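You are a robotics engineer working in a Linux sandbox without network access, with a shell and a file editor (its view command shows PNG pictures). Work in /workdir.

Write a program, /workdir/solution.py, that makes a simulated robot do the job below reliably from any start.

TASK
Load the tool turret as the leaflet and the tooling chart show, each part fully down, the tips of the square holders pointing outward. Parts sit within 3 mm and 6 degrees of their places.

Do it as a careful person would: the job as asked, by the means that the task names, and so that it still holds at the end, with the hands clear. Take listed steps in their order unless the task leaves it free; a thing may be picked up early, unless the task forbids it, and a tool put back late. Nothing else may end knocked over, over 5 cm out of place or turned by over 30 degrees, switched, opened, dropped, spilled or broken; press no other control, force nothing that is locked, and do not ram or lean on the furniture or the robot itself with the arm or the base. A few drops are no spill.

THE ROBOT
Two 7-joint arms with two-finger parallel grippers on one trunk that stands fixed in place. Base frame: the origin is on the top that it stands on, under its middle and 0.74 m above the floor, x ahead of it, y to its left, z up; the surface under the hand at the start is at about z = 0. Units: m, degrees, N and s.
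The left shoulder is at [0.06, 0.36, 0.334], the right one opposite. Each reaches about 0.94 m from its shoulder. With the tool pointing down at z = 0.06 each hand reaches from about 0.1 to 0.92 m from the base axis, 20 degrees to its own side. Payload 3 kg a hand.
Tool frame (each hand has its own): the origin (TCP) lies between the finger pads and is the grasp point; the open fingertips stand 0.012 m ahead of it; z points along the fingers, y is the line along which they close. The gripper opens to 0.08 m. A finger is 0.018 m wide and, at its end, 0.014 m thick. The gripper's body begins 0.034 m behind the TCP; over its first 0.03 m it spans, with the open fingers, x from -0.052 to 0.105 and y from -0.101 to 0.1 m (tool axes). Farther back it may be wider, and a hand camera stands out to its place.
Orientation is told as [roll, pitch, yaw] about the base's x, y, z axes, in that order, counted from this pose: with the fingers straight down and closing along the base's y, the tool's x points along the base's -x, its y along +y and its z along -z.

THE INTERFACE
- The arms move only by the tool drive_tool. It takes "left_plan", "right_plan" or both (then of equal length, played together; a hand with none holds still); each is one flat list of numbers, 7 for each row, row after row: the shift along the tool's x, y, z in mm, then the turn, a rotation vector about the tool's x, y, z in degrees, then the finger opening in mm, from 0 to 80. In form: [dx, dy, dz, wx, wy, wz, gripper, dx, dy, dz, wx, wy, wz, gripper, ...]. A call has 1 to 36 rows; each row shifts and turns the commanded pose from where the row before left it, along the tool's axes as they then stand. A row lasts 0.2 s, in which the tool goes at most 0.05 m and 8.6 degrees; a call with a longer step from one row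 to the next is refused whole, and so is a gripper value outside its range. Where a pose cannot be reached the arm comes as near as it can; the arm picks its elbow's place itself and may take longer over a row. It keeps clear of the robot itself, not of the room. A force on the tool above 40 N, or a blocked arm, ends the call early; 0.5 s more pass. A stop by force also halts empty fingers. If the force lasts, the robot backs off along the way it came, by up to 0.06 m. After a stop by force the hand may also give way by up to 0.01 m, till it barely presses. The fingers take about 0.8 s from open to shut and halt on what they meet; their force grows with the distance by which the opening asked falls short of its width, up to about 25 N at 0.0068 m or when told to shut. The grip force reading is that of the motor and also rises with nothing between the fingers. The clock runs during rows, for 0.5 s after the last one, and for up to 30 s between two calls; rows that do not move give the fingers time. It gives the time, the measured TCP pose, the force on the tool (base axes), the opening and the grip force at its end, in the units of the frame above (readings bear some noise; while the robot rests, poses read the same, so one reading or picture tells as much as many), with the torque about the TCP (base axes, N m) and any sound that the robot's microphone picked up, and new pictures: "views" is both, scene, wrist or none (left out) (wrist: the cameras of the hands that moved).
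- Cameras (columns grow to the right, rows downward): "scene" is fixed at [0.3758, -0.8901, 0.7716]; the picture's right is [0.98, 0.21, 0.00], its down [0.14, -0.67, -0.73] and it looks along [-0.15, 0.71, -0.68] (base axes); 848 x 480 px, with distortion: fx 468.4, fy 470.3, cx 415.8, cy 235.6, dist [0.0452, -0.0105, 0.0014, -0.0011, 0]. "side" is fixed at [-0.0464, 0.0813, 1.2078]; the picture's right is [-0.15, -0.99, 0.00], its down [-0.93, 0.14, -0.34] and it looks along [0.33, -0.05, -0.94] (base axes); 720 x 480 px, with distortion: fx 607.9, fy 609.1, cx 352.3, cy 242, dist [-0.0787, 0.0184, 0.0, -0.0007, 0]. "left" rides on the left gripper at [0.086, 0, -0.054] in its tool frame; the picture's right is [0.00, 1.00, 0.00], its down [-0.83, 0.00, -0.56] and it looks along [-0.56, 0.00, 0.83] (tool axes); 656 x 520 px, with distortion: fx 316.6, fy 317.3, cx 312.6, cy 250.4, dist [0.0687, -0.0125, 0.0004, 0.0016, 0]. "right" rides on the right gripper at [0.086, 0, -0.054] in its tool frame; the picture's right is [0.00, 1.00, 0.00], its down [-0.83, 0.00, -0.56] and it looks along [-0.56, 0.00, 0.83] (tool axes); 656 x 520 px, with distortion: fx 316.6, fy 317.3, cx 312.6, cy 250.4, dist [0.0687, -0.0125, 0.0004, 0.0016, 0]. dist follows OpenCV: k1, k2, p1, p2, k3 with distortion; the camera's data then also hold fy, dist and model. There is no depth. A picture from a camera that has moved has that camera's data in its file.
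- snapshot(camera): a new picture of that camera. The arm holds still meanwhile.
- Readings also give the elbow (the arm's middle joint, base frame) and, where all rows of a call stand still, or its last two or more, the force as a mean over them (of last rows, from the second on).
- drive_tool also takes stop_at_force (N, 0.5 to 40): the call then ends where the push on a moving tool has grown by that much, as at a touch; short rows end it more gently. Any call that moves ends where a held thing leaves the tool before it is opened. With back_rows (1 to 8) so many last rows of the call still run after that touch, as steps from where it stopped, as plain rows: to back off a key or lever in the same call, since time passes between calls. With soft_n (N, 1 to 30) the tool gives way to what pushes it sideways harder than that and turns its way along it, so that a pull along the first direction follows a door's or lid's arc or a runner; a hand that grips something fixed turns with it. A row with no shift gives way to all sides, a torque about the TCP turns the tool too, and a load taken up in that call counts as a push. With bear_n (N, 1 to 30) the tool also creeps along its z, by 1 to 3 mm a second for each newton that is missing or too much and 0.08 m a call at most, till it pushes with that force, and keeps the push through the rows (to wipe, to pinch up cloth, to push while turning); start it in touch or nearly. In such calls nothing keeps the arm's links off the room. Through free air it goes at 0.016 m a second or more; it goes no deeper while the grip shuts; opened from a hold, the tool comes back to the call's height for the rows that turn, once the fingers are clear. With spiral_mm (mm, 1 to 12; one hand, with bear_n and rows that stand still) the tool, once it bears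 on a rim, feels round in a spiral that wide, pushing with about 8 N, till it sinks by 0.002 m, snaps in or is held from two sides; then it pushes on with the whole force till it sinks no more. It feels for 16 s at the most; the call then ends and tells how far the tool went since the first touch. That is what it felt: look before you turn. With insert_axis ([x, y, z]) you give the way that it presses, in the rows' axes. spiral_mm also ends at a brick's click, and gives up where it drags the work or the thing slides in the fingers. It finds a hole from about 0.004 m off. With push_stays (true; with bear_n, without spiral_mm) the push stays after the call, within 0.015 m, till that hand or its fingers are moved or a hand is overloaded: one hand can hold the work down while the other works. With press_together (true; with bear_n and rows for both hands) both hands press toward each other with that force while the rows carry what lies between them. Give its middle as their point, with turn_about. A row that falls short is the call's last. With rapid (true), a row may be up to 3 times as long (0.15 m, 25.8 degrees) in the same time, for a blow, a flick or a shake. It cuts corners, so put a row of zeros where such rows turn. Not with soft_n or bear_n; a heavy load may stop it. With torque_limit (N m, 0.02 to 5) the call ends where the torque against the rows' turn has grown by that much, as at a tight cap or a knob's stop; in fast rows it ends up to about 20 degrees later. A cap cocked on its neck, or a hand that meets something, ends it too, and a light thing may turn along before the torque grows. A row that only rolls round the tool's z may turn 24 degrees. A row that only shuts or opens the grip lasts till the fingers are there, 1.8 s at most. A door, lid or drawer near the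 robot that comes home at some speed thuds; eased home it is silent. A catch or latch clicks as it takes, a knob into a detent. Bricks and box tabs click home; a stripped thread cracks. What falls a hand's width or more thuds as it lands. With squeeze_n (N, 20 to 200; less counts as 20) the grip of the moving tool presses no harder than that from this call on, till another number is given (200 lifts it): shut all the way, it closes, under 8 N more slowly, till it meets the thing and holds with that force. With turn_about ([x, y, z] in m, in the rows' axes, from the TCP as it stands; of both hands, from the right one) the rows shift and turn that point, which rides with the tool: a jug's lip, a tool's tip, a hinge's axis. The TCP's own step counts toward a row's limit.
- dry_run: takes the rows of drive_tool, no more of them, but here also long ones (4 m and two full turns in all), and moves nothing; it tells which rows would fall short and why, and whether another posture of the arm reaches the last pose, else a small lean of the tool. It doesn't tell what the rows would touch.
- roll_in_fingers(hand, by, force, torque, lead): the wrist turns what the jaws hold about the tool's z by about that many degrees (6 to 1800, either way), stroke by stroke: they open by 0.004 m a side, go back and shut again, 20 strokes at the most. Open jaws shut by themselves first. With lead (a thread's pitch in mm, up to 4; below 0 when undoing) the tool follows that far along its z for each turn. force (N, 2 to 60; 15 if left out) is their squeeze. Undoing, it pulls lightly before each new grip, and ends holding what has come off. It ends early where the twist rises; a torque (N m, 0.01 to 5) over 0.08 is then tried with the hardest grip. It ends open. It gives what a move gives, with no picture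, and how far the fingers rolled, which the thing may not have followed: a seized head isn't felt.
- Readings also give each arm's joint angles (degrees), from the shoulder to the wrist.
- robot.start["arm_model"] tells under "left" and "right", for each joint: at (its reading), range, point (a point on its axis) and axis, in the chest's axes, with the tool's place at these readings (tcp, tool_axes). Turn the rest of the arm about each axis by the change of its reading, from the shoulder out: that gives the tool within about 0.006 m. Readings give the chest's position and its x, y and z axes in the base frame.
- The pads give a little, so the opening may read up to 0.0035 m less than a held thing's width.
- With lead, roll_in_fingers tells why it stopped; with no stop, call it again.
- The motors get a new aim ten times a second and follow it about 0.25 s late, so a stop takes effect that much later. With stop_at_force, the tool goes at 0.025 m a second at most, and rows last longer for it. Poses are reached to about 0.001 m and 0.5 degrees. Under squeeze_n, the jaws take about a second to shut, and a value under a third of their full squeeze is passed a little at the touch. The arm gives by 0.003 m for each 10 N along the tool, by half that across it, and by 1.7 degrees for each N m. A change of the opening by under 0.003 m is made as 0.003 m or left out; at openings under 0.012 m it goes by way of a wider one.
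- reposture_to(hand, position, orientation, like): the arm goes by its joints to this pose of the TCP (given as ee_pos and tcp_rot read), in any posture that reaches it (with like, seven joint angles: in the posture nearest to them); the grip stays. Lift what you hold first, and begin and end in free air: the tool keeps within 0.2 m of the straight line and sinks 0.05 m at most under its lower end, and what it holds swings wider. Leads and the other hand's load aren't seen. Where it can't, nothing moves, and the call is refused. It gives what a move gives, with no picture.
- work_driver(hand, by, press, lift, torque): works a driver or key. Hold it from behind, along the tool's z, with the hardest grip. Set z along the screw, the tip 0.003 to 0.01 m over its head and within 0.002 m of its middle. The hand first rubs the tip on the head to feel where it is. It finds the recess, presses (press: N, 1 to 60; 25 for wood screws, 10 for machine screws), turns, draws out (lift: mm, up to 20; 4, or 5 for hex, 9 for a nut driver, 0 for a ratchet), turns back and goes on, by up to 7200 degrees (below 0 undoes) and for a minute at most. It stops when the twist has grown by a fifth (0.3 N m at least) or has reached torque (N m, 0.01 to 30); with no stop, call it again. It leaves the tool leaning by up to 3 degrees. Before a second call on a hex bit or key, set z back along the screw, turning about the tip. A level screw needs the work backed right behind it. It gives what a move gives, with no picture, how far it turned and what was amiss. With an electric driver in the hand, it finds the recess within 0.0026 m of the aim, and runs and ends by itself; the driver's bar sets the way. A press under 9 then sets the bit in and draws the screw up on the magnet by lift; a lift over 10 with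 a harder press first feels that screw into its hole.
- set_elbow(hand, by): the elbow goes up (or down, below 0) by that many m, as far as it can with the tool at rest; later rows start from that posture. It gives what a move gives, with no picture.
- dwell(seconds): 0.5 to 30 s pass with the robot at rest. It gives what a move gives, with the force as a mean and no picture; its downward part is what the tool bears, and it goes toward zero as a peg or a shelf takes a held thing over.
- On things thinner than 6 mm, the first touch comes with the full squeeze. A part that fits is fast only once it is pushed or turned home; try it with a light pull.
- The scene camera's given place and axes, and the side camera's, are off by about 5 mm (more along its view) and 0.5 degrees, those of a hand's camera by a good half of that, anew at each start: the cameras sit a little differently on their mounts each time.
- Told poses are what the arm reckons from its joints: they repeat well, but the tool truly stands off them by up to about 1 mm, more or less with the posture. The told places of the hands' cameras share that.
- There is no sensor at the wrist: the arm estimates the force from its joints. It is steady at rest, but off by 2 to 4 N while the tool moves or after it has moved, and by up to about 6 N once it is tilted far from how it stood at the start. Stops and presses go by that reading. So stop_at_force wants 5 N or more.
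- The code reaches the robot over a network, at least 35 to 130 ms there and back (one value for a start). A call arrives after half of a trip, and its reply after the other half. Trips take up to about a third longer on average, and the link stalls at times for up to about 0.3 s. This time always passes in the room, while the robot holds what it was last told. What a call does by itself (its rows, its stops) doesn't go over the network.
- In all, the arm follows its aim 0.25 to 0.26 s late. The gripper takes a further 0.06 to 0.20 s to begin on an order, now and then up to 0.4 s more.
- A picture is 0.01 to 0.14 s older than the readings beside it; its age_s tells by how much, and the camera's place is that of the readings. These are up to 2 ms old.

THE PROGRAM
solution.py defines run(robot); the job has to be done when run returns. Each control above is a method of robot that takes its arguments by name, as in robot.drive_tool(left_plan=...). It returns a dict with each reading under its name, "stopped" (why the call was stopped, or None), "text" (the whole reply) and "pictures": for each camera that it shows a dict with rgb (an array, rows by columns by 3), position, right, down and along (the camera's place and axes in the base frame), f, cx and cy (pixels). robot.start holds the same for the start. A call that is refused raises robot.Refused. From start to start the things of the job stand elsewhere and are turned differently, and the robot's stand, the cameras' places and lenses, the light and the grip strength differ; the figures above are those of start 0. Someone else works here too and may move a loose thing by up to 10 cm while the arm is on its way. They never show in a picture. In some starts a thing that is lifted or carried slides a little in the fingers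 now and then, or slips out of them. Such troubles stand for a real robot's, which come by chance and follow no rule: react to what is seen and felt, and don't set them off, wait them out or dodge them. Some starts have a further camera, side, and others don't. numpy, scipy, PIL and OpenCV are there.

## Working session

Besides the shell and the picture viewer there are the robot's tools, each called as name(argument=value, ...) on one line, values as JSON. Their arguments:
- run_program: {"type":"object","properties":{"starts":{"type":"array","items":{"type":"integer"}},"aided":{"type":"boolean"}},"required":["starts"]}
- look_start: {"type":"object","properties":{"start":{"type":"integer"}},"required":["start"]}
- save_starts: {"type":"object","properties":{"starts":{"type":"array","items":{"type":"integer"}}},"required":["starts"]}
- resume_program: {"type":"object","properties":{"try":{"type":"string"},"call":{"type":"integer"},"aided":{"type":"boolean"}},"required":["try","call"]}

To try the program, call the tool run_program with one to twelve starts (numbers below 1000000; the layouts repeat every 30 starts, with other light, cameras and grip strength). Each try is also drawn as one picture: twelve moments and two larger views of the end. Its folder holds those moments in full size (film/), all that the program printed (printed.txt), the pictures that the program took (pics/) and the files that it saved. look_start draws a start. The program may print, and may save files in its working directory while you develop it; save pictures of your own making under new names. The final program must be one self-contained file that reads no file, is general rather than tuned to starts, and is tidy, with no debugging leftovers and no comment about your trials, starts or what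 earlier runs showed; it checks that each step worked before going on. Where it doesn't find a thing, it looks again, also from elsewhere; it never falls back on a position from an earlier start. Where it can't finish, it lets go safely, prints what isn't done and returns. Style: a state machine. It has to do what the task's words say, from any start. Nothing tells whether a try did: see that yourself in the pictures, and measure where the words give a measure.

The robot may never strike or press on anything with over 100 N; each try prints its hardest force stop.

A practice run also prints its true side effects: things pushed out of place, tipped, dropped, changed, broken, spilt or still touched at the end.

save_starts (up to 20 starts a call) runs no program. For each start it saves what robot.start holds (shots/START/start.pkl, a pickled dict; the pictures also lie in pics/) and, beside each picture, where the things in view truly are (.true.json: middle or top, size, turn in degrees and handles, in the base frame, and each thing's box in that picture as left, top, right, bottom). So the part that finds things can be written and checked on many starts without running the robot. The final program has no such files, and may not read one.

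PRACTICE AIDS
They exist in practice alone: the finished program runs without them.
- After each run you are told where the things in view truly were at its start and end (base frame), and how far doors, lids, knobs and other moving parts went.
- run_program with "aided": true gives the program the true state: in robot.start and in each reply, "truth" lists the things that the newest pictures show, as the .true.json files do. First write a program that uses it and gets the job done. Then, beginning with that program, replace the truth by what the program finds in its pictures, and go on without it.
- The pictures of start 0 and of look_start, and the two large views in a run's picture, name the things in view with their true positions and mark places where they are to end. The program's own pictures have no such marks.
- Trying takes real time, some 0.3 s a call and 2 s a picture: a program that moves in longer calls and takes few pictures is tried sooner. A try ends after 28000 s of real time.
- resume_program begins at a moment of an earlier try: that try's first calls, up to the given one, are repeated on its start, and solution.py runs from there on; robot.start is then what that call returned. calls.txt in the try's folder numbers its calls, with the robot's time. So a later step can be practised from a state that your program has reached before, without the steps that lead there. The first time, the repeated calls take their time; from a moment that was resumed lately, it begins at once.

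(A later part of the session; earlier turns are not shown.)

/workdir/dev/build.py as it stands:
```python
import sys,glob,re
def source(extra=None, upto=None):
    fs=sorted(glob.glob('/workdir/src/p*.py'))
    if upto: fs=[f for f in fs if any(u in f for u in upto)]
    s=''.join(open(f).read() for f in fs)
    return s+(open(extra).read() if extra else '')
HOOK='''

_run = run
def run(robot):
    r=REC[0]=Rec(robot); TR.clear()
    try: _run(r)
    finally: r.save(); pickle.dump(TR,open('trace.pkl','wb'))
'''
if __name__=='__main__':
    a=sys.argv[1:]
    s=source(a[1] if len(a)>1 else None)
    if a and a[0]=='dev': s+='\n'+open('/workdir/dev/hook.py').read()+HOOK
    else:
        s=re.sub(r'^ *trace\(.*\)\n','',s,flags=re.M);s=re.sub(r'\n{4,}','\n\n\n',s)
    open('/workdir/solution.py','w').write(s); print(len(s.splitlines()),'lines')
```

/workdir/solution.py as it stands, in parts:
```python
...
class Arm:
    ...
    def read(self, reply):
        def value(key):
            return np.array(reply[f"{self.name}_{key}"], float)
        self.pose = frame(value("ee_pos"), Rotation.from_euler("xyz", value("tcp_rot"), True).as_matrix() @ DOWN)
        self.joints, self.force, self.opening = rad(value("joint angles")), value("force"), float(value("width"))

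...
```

View /workdir/view/a.png

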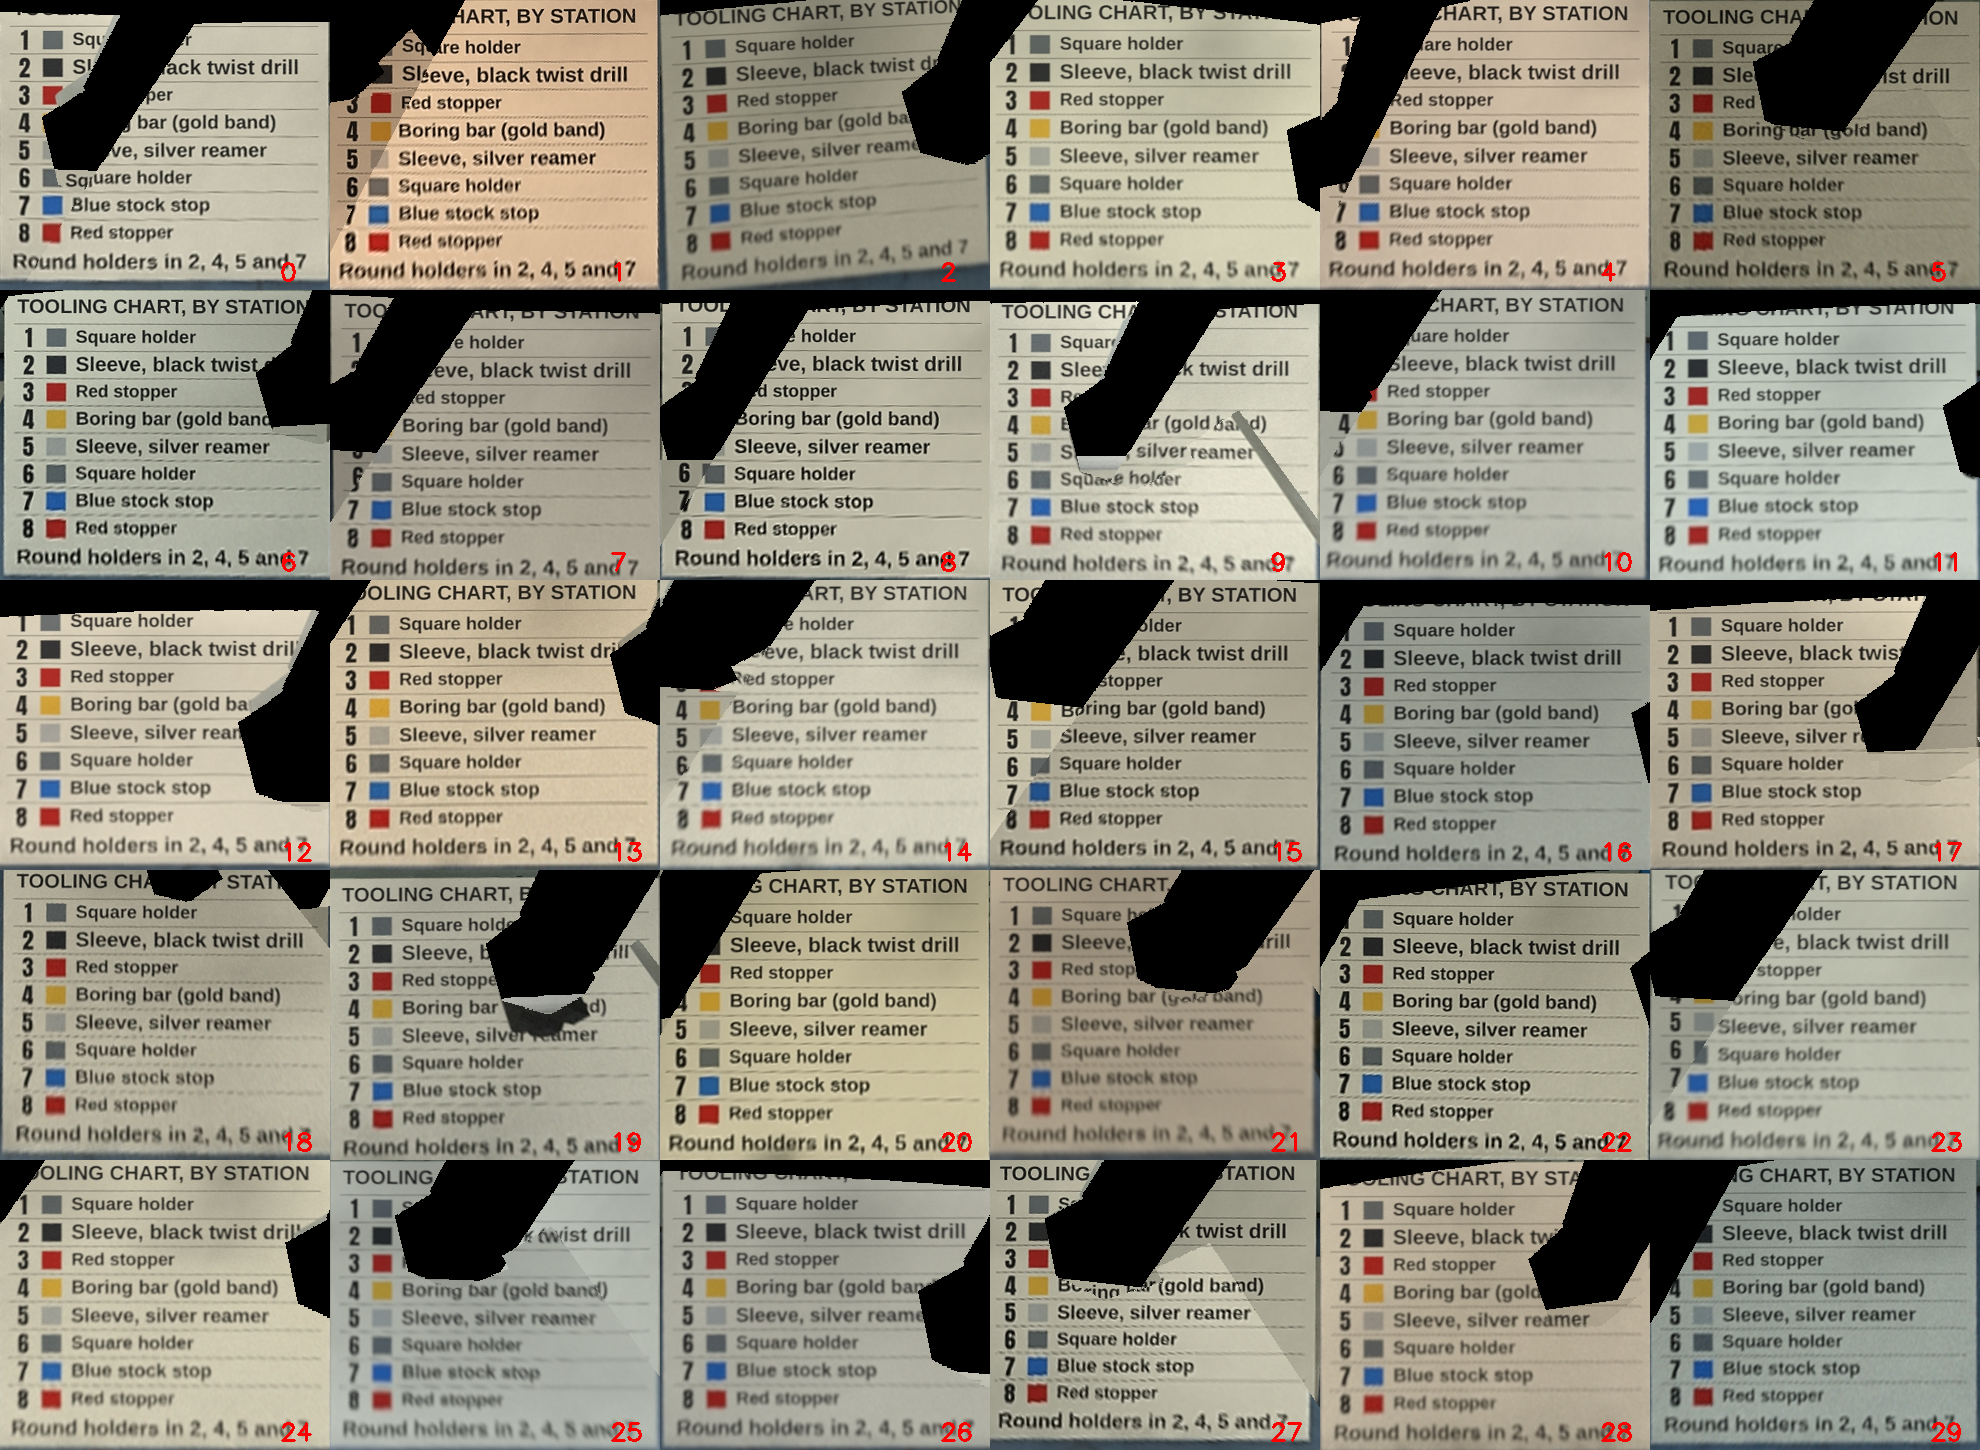

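```bash
cd /workdir; cat > dev/lint.py <<'E'
import ast,re,collections
s=open('/workdir/solution.py').read();t=ast.parse(s)
loads=collections.Counter(n.id for n in ast.walk(t) if isinstance(n,ast.Name) and isinstance(n.ctx,ast.Load))
attrs=collections.Counter(n.attr for n in ast.walk(t) if isinstance(n,ast.Attribute) and isinstance(n.ctx,ast.Load))
for n in t.body:
    names=[]
    if isinstance(n,(ast.FunctionDef,ast.ClassDef)): names=[n.name]
    if isinstance(n,ast.Assign): names=[x.id for g in n.targets for x in ast.walk(g) if isinstance(x,ast.Name)]
    if isinstance(n,(ast.Import,ast.ImportFrom)): names=[(a.asname or a.name) for a in n.names]
    for x in names:
        if not loads[x]: print('unused global',x)
    if isinstance(n,ast.ClassDef):
        for m in n.body:
            if isinstance(m,ast.FunctionDef) and not attrs[m.name] and n.name!='Loader' and m.name[0]!='_': print('unused method',n.name,m.name)
for n in ast.walk(t):
    if isinstance(n,ast.Attribute) and isinstance(n.ctx,ast.Store) and not attrs[n.attr]: print('unused attr',n.attr,n.lineno)
    if isinstance(n,ast.FunctionDef):
        L={x.id for x in ast.walk(n) if isinstance(x,ast.Name) and isinstance(x.ctx,ast.Load)}
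        S={x.id for x in ast.walk(n) if isinstance(x,ast.Name) and isinstance(x.ctx,ast.Store)}|{a.arg for a in n.args.args}
        for x in S-L-{'_','self'}: print('unused local',n.name,x,n.lineno)
L=s.splitlines();print(len(L),'lines;',sum(len(l)>120 for l in L),'over 120')
for i,l in enumerate(L,1):
    if re.search(r'trace|truth|pickle|open\(|start \d|TODO',l): print('LEFT',i,l)
E
python dev/build.py final; python dev/lint.py; grep -n '.\{121,\}' src/*.py | grep -v "trace(" | cut -c1-220
```

```text
2142 lines
unused global Y
unused attr force 463
2142 lines; 42 over 120
src/p2_things.py:51:             holds=[Hold(0.039, (0.054, 0.06, 0.046, 0.038)), Hold(0.02, (0.012, 0.004)), Hold(0.068, (0.034,), ways=[ENDWISE])],
src/p2_things.py:54:              [shank(0.032), Solid(oblong(-0.02, 0.02, -0.02, 0.02, 0.0015), 0.032, 0.062, "grey black dark navy", (0.001, 0.001)),
src/p2_things.py:59:              holds=[Hold(0.04, (0.049, 0.055, 0.06), (0.0, 0.008)), Hold(0.04, (0.037, 0.047, 0.056), (0.016, 0.019, 0.022), [CROSSWISE]),
src/p2_things.py:63:STOPPER = Kind("red stopper", [Solid(0.01, 0, 0.02, "red", (0.0018, 0)), Solid(0.017, 0.02, 0.025, "red", (0.0006, 0.0006)),
src/p2_things.py:65:               holds=[Hold(0.02, (0.037, 0.04, 0.043)), Hold(0.02, (0.008, 0.005, 0.002)), Hold(0.044, (0.022,), ways=[ENDWISE])],
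src/p2_things.py:69:              holds=[Hold(0.028, (0.0375, 0.041, 0.033)), Hold(0.02, (0.008, 0.002)), Hold(0.038, (0.019,), ways=[ENDWISE])],
src/p2_things.py:72:            holds=[Hold(0.032, (0.056, 0.062, 0.05)), Hold(0.02, (0.028, 0.014, 0.004)), Hold(0.068, (0.034,), ways=[ENDWISE])],
src/p2_things.py:110:              faces=[face(octagon(0.228), DECK - 0.0001, "bright")] + [face(0.011, DECK, "black grey", xy) for xy in STATIONS]
src/p2_things.py:119:                faces=[face(top, height - 0.0001, "cream")] + [face(r, height, "brown black", (x, y)) for x, y, r in holes],
src/p2_things.py:124:    return Kind(name, [profile_xz([(-0.097, 0.002), (-0.093, 0), (0.058, 0.262), (0.054, 0.265)], width / 2, "paper metal")])
src/p3_arm.py:111:        bend = (norm(span) ** 2 - UPPER_ARM @ UPPER_ARM - LOWER_ARM @ LOWER_ARM) / (2 * norm(UPPER_ARM) * norm(LOWER_ARM))
src/p4_vision.py:145:        points = apply(rod.pose, turn(2, across + np.arctan2(y, x))[:, :, 0] * rod.kind.shank.radius + heights[:, None] * Z)
src/p4_vision.py:203:        merit = likeness * np.where(outside & colours[:, None], 0.5, 1) * np.sqrt(strength) * np.exp(-(offsets[2:-2] / reach) ** 2)
src/p4_vision.py:257:        self.explained = np.float32((self.flags & expected > 0) * np.select([expected == flag("any"), shadow], [0.7, 0.5], 1))
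src/p4_vision.py:290:            gains = self.weigh(kind.solids + kind.faces[:2] * (kind in PARTS), tries.reshape(-1, 4, 4))[0].reshape(len(poses), -1)
src/p5_scene.py:86:            depth, expected = (values.reshape(coarse.shape[:2]) for values in view.expect(self.scenery(), coarse.reshape(-1, 2)))
src/p5_scene.py:96:        seen, agreed = ndimage.gaussian_filter(np.reshape([seen, agreed], (2, -1, *GROUND.shape[:2])), blur / CELL, axes=(2, 3))
src/p5_scene.py:111:        return max([0] + [0.2 - float(paint(thing.kind.solids, inverse(thing.pose) @ above, np.float32(Z[:, None]))[0][0])
src/p5_scene.py:123:            votes = self.votes(views, kind.key.colour.split()[0], heights, blur) * (self.bench.kind.key.sideways(GROUND) < 0)
src/p5_scene.py:153:            poses.append(shifted(pose, (self.level(pose[:3, 3], *bearers) - level) * Z) if upright and kind in PARTS else pose)
src/p5_scene.py:173:        scores = [sum((Edges(view, Thing(TIP, pose), others, 0.0015).met(pose) - 0.3).sum() for view in views) for pose in poses]
src/p5_scene.py:181:        inverted = np.nansum([view.roughness(tool, 0.004, 0.03, others) - view.roughness(tool, top - 0.03, top - 0.004, others)
src/p5_scene.py:265:        if change > 1 and leaning.edges > level.edges + 0.04 and apply(thing.pose, thing.kind.vertices)[:, 2].min() > -0.004:
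src/p5_scene.py:291:        return [host.seat(socket, kind) for host in self.all(*hosts) if host.kind in FURNITURE or self.socketed(host.pose)
src/p5_scene.py:348:        """The verdict on the thing if it is still there, else None; corrects its pose, or only its spin if it is seated."""
src/p5_scene.py:422:            poses = np.array([evidence.climb(kind, starts, 0.5 * ways, 0.008, self.chance) for starts in np.split(swings, 7)])
src/p6_motion.py:46:            stopped = self.command("drive_tool", **{f"{arm.name}_plan": rows[first:first + 36].ravel().tolist()}, **options)
src/p6_motion.py:113:                                  and all((self.room(arm, way[k::3]) >= (limit + 0 * share)[k::3]).all() for k in range(3)))
src/p6_motion.py:121:            fresh = fresh[(arm.slack(fresh).min(1) > rad(3)) & (abs(fresh[:, 1]) > rad(3)) & (self.room(arm, fresh) > 0)]
src/p7_planning.py:22:        for height, offset, way, tilt in itertools.product(hold.heights, offsets, hold.ways, rad(np.arange(-180, 180, 15))):
src/p7_planning.py:30:                pose = frame(height * Z, way) @ frame(offset * X, turn(1, tilt) @ DOWN @ turn(2, flip * np.pi)) @ frame(-PAD * Z)
src/p7_planning.py:67:            gaps = clearance(things, apply(shifted(tools[free], height * Z), points), enough=wanted + 4 * scale) + leeway
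src/p7_planning.py:68:            costs[free] += np.where(gaps > wanted / 4, 2 * weight * np.exp(np.minimum((wanted - gaps) / scale, 1)), np.inf)
src/p7_planning.py:124:                    + 0.07 * joints[..., 2] ** 2 + 0.05 * joints[..., 4] ** 2 + 0.1 * norm((joints - near) * JOINT_WEIGHTS))
src/p7_planning.py:150:        return self.stance(arm, tools, np.where(free, 0.02 * np.arange(len(tools)), np.inf), arm.joints, self.scene.things, 0)
src/p7_planning.py:231:                yield from filter(len, (poses[[self.handy(Thing(kind, pose), things) for pose in poses]] for poses in goals))
src/p7_planning.py:281:            outlooks = itertools.takewhile(np.isfinite, (self.outlook(part, steps * STRIDE * way) for steps in range(1, 7)))
src/p7_planning.py:287:            costs = np.maximum(costs, hand_costs(shifted(tools, steps * STRIDE * np.array(way)), 0, things + [part] * (not steps))
src/p9_machine.py:197:                    self.plan = plan._replace(goal=stance.tool @ arm.load.pose, job=plan.job if goal is plan.goal else None)
src/p9_machine.py:213:        return norm(apply(self.target, BODY_POINTS) - apply(before, BODY_POINTS)).max() < 0.008 or self.attempts > 2 * MOST_ATTEMPTS
src/p9_machine.py:223:            gaps = clearance(self.scene.things, apply(shifted(self.plan.goal, heights[:, None] * Z), arm.load.kind.shank.vertices))
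src/p9_machine.py:293:        """Looks again where there is doubt; for what stays missing, over the whole bench and at the likeliest places."""
```

```bash
cd /workdir; ls; wc -l src/*.py solution.py; python dev/lint.py; grep -n '.\{121,\}' src/*.py | grep -v "trace("
```

```text
dev
pics
runs
shots
solution.py
src
start0
view
    19 src/p0_head.py
   160 src/p1_geometry.py
   203 src/p2_things.py
   149 src/p3_arm.py
   293 src/p4_vision.py
   434 src/p5_scene.py
   189 src/p6_motion.py
   331 src/p7_planning.py
    53 src/p8_looking.py
   329 src/p9_machine.py
  2142 solution.py
  4302 total
unused global Y
unused attr force 463
2142 lines; 42 over 120
src/p2_things.py:51:             holds=[Hold(0.039, (0.054, 0.06, 0.046, 0.038)), Hold(0.02, (0.012, 0.004)), Hold(0.068, (0.034,), ways=[ENDWISE])],
src/p2_things.py:54:              [shank(0.032), Solid(oblong(-0.02, 0.02, -0.02, 0.02, 0.0015), 0.032, 0.062, "grey black dark navy", (0.001, 0.001)),
src/p2_things.py:59:              holds=[Hold(0.04, (0.049, 0.055, 0.06), (0.0, 0.008)), Hold(0.04, (0.037, 0.047, 0.056), (0.016, 0.019, 0.022), [CROSSWISE]),
src/p2_things.py:63:STOPPER = Kind("red stopper", [Solid(0.01, 0, 0.02, "red", (0.0018, 0)), Solid(0.017, 0.02, 0.025, "red", (0.0006, 0.0006)),
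src/p2_things.py:65:               holds=[Hold(0.02, (0.037, 0.04, 0.043)), Hold(0.02, (0.008, 0.005, 0.002)), Hold(0.044, (0.022,), ways=[ENDWISE])],
src/p2_things.py:69:              holds=[Hold(0.028, (0.0375, 0.041, 0.033)), Hold(0.02, (0.008, 0.002)), Hold(0.038, (0.019,), ways=[ENDWISE])],
src/p2_things.py:72:            holds=[Hold(0.032, (0.056, 0.062, 0.05)), Hold(0.02, (0.028, 0.014, 0.004)), Hold(0.068, (0.034,), ways=[ENDWISE])],
src/p2_things.py:110:              faces=[face(octagon(0.228), DECK - 0.0001, "bright")] + [face(0.011, DECK, "black grey", xy) for xy in STATIONS]
src/p2_things.py:119:                faces=[face(top, height - 0.0001, "cream")] + [face(r, height, "brown black", (x, y)) for x, y, r in holes],
src/p2_things.py:124:    return Kind(name, [profile_xz([(-0.097, 0.002), (-0.093, 0), (0.058, 0.262), (0.054, 0.265)], width / 2, "paper metal")])
src/p3_arm.py:111:        bend = (norm(span) ** 2 - UPPER_ARM @ UPPER_ARM - LOWER_ARM @ LOWER_ARM) / (2 * norm(UPPER_ARM) * norm(LOWER_ARM))
src/p4_vision.py:145:        points = apply(rod.pose, turn(2, across + np.arctan2(y, x))[:, :, 0] * rod.kind.shank.radius + heights[:, None] * Z)
src/p4_vision.py:203:        merit = likeness * np.where(outside & colours[:, None], 0.5, 1) * np.sqrt(strength) * np.exp(-(offsets[2:-2] / reach) ** 2)
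src/p4_vision.py:257:        self.explained = np.float32((self.flags & expected > 0) * np.select([expected == flag("any"), shadow], [0.7, 0.5], 1))
src/p4_vision.py:290:            gains = self.weigh(kind.solids + kind.faces[:2] * (kind in PARTS), tries.reshape(-1, 4, 4))[0].reshape(len(poses), -1)
src/p5_scene.py:86:            depth, expected = (values.reshape(coarse.shape[:2]) for values in view.expect(self.scenery(), coarse.reshape(-1, 2)))
src/p5_scene.py:96:        seen, agreed = ndimage.gaussian_filter(np.reshape([seen, agreed], (2, -1, *GROUND.shape[:2])), blur / CELL, axes=(2, 3))
src/p5_scene.py:111:        return max([0] + [0.2 - float(paint(thing.kind.solids, inverse(thing.pose) @ above, np.float32(Z[:, None]))[0][0])
src/p5_scene.py:123:            votes = self.votes(views, kind.key.colour.split()[0], heights, blur) * (self.bench.kind.key.sideways(GROUND) < 0)
src/p5_scene.py:153:            poses.append(shifted(pose, (self.level(pose[:3, 3], *bearers) - level) * Z) if upright and kind in PARTS else pose)
src/p5_scene.py:173:        scores = [sum((Edges(view, Thing(TIP, pose), others, 0.0015).met(pose) - 0.3).sum() for view in views) for pose in poses]
src/p5_scene.py:181:        inverted = np.nansum([view.roughness(tool, 0.004, 0.03, others) - view.roughness(tool, top - 0.03, top - 0.004, others)
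src/p5_scene.py:265:        if change > 1 and leaning.edges > level.edges + 0.04 and apply(thing.pose, thing.kind.vertices)[:, 2].min() > -0.004:
src/p5_scene.py:291:        return [host.seat(socket, kind) for host in self.all(*hosts) if host.kind in FURNITURE or self.socketed(host.pose)
src/p5_scene.py:348:        """The verdict on the thing if it is still there, else None; corrects its pose, or only its spin if it is seated."""
src/p5_scene.py:422:            poses = np.array([evidence.climb(kind, starts, 0.5 * ways, 0.008, self.chance) for starts in np.split(swings, 7)])
src/p6_motion.py:46:            stopped = self.command("drive_tool", **{f"{arm.name}_plan": rows[first:first + 36].ravel().tolist()}, **options)
src/p6_motion.py:113:                                  and all((self.room(arm, way[k::3]) >= (limit + 0 * share)[k::3]).all() for k in range(3)))
src/p6_motion.py:121:            fresh = fresh[(arm.slack(fresh).min(1) > rad(3)) & (abs(fresh[:, 1]) > rad(3)) & (self.room(arm, fresh) > 0)]
src/p7_planning.py:22:        for height, offset, way, tilt in itertools.product(hold.heights, offsets, hold.ways, rad(np.arange(-180, 180, 15))):
src/p7_planning.py:30:                pose = frame(height * Z, way) @ frame(offset * X, turn(1, tilt) @ DOWN @ turn(2, flip * np.pi)) @ frame(-PAD * Z)
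src/p7_planning.py:67:            gaps = clearance(things, apply(shifted(tools[free], height * Z), points), enough=wanted + 4 * scale) + leeway
src/p7_planning.py:68:            costs[free] += np.where(gaps > wanted / 4, 2 * weight * np.exp(np.minimum((wanted - gaps) / scale, 1)), np.inf)
src/p7_planning.py:124:                    + 0.07 * joints[..., 2] ** 2 + 0.05 * joints[..., 4] ** 2 + 0.1 * norm((joints - near) * JOINT_WEIGHTS))
src/p7_planning.py:150:        return self.stance(arm, tools, np.where(free, 0.02 * np.arange(len(tools)), np.inf), arm.joints, self.scene.things, 0)
src/p7_planning.py:231:                yield from filter(len, (poses[[self.handy(Thing(kind, pose), things) for pose in poses]] for poses in goals))
src/p7_planning.py:281:            outlooks = itertools.takewhile(np.isfinite, (self.outlook(part, steps * STRIDE * way) for steps in range(1, 7)))
src/p7_planning.py:287:            costs = np.maximum(costs, hand_costs(shifted(tools, steps * STRIDE * np.array(way)), 0, things + [part] * (not steps))
src/p9_machine.py:197:                    self.plan = plan._replace(goal=stance.tool @ arm.load.pose, job=plan.job if goal is plan.goal else None)
src/p9_machine.py:213:        return norm(apply(self.target, BODY_POINTS) - apply(before, BODY_POINTS)).max() < 0.008 or self.attempts > 2 * MOST_ATTEMPTS
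src/p9_machine.py:223:            gaps = clearance(self.scene.things, apply(shifted(self.plan.goal, heights[:, None] * Z), arm.load.kind.shank.vertices))
src/p9_machine.py:293:        """Looks again where there is doubt; for what stays missing, over the whole bench and at the likeliest places."""
```

```bash
cd /workdir; cat dev/build.py dev/ed.py dev/lint.py
```

```text
import sys,glob,re
def source(extra=None, upto=None):
    fs=sorted(glob.glob('/workdir/src/p*.py'))
    if upto: fs=[f for f in fs if any(u in f for u in upto)]
    s=''.join(open(f).read() for f in fs)
    return s+(open(extra).read() if extra else '')
HOOK='''

_run = run
def run(robot):
    r=REC[0]=Rec(robot); TR.clear()
    try: _run(r)
    finally: r.save(); pickle.dump(TR,open('trace.pkl','wb'))
'''
if __name__=='__main__':
    a=sys.argv[1:]
    s=source(a[1] if len(a)>1 else None)
    if a and a[0]=='dev': s+='\n'+open('/workdir/dev/hook.py').read()+HOOK
    else:
        s=re.sub(r'^ *trace\(.*\)\n','',s,flags=re.M);s=re.sub(r'\n{4,}','\n\n\n',s)
    open('/workdir/solution.py','w').write(s); print(len(s.splitlines()),'lines')
def sub(f,*pairs):
    f='/workdir/src/'+f if not f.startswith('/') else f
    s=open(f).read()
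    for a,b in pairs:
        assert s.count(a)==1,(f,s.count(a),a)
        s=s.replace(a,b)
    open(f,'w').write(s)
def block(f,start,end,new):
    """replace from the text start up to (not including) the text end"""
    f='/workdir/src/'+f if not f.startswith('/') else f
    s=open(f).read();assert s.count(start)==1,(s.count(start),start)
    a=s.index(start);b=s.index(end,a+len(start)) if end else len(s)
    open(f,'w').write(s[:a]+new+s[b:])
import ast,re,collections
s=open('/workdir/solution.py').read();t=ast.parse(s)
loads=collections.Counter(n.id for n in ast.walk(t) if isinstance(n,ast.Name) and isinstance(n.ctx,ast.Load))
attrs=collections.Counter(n.attr for n in ast.walk(t) if isinstance(n,ast.Attribute) and isinstance(n.ctx,ast.Load))
for n in t.body:
    names=[]
    if isinstance(n,(ast.FunctionDef,ast.ClassDef)): names=[n.name]
    if isinstance(n,ast.Assign): names=[x.id for g in n.targets for x in ast.walk(g) if isinstance(x,ast.Name)]
    if isinstance(n,(ast.Import,ast.ImportFrom)): names=[(a.asname or a.name) for a in n.names]
    for x in names:
        if not loads[x]: print('unused global',x)
    if isinstance(n,ast.ClassDef):
        for m in n.body:
            if isinstance(m,ast.FunctionDef) and not attrs[m.name] and n.name!='Loader' and m.name[0]!='_': print('unused method',n.name,m.name)
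for n in ast.walk(t):
    if isinstance(n,ast.Attribute) and isinstance(n.ctx,ast.Store) and not attrs[n.attr]: print('unused attr',n.attr,n.lineno)
    if isinstance(n,ast.FunctionDef):
        L={x.id for x in ast.walk(n) if isinstance(x,ast.Name) and isinstance(x.ctx,ast.Load)}
        S={x.id for x in ast.walk(n) if isinstance(x,ast.Name) and isinstance(x.ctx,ast.Store)}|{a.arg for a in n.args.args}
        for x in S-L-{'_','self'}: print('unused local',n.name,x,n.lineno)
L=s.splitlines();print(len(L),'lines;',sum(len(l)>120 for l in L),'over 120')
for i,l in enumerate(L,1):
    if re.search(r'trace|truth|pickle|open\(|start \d|TODO',l): print('LEFT',i,l)
```

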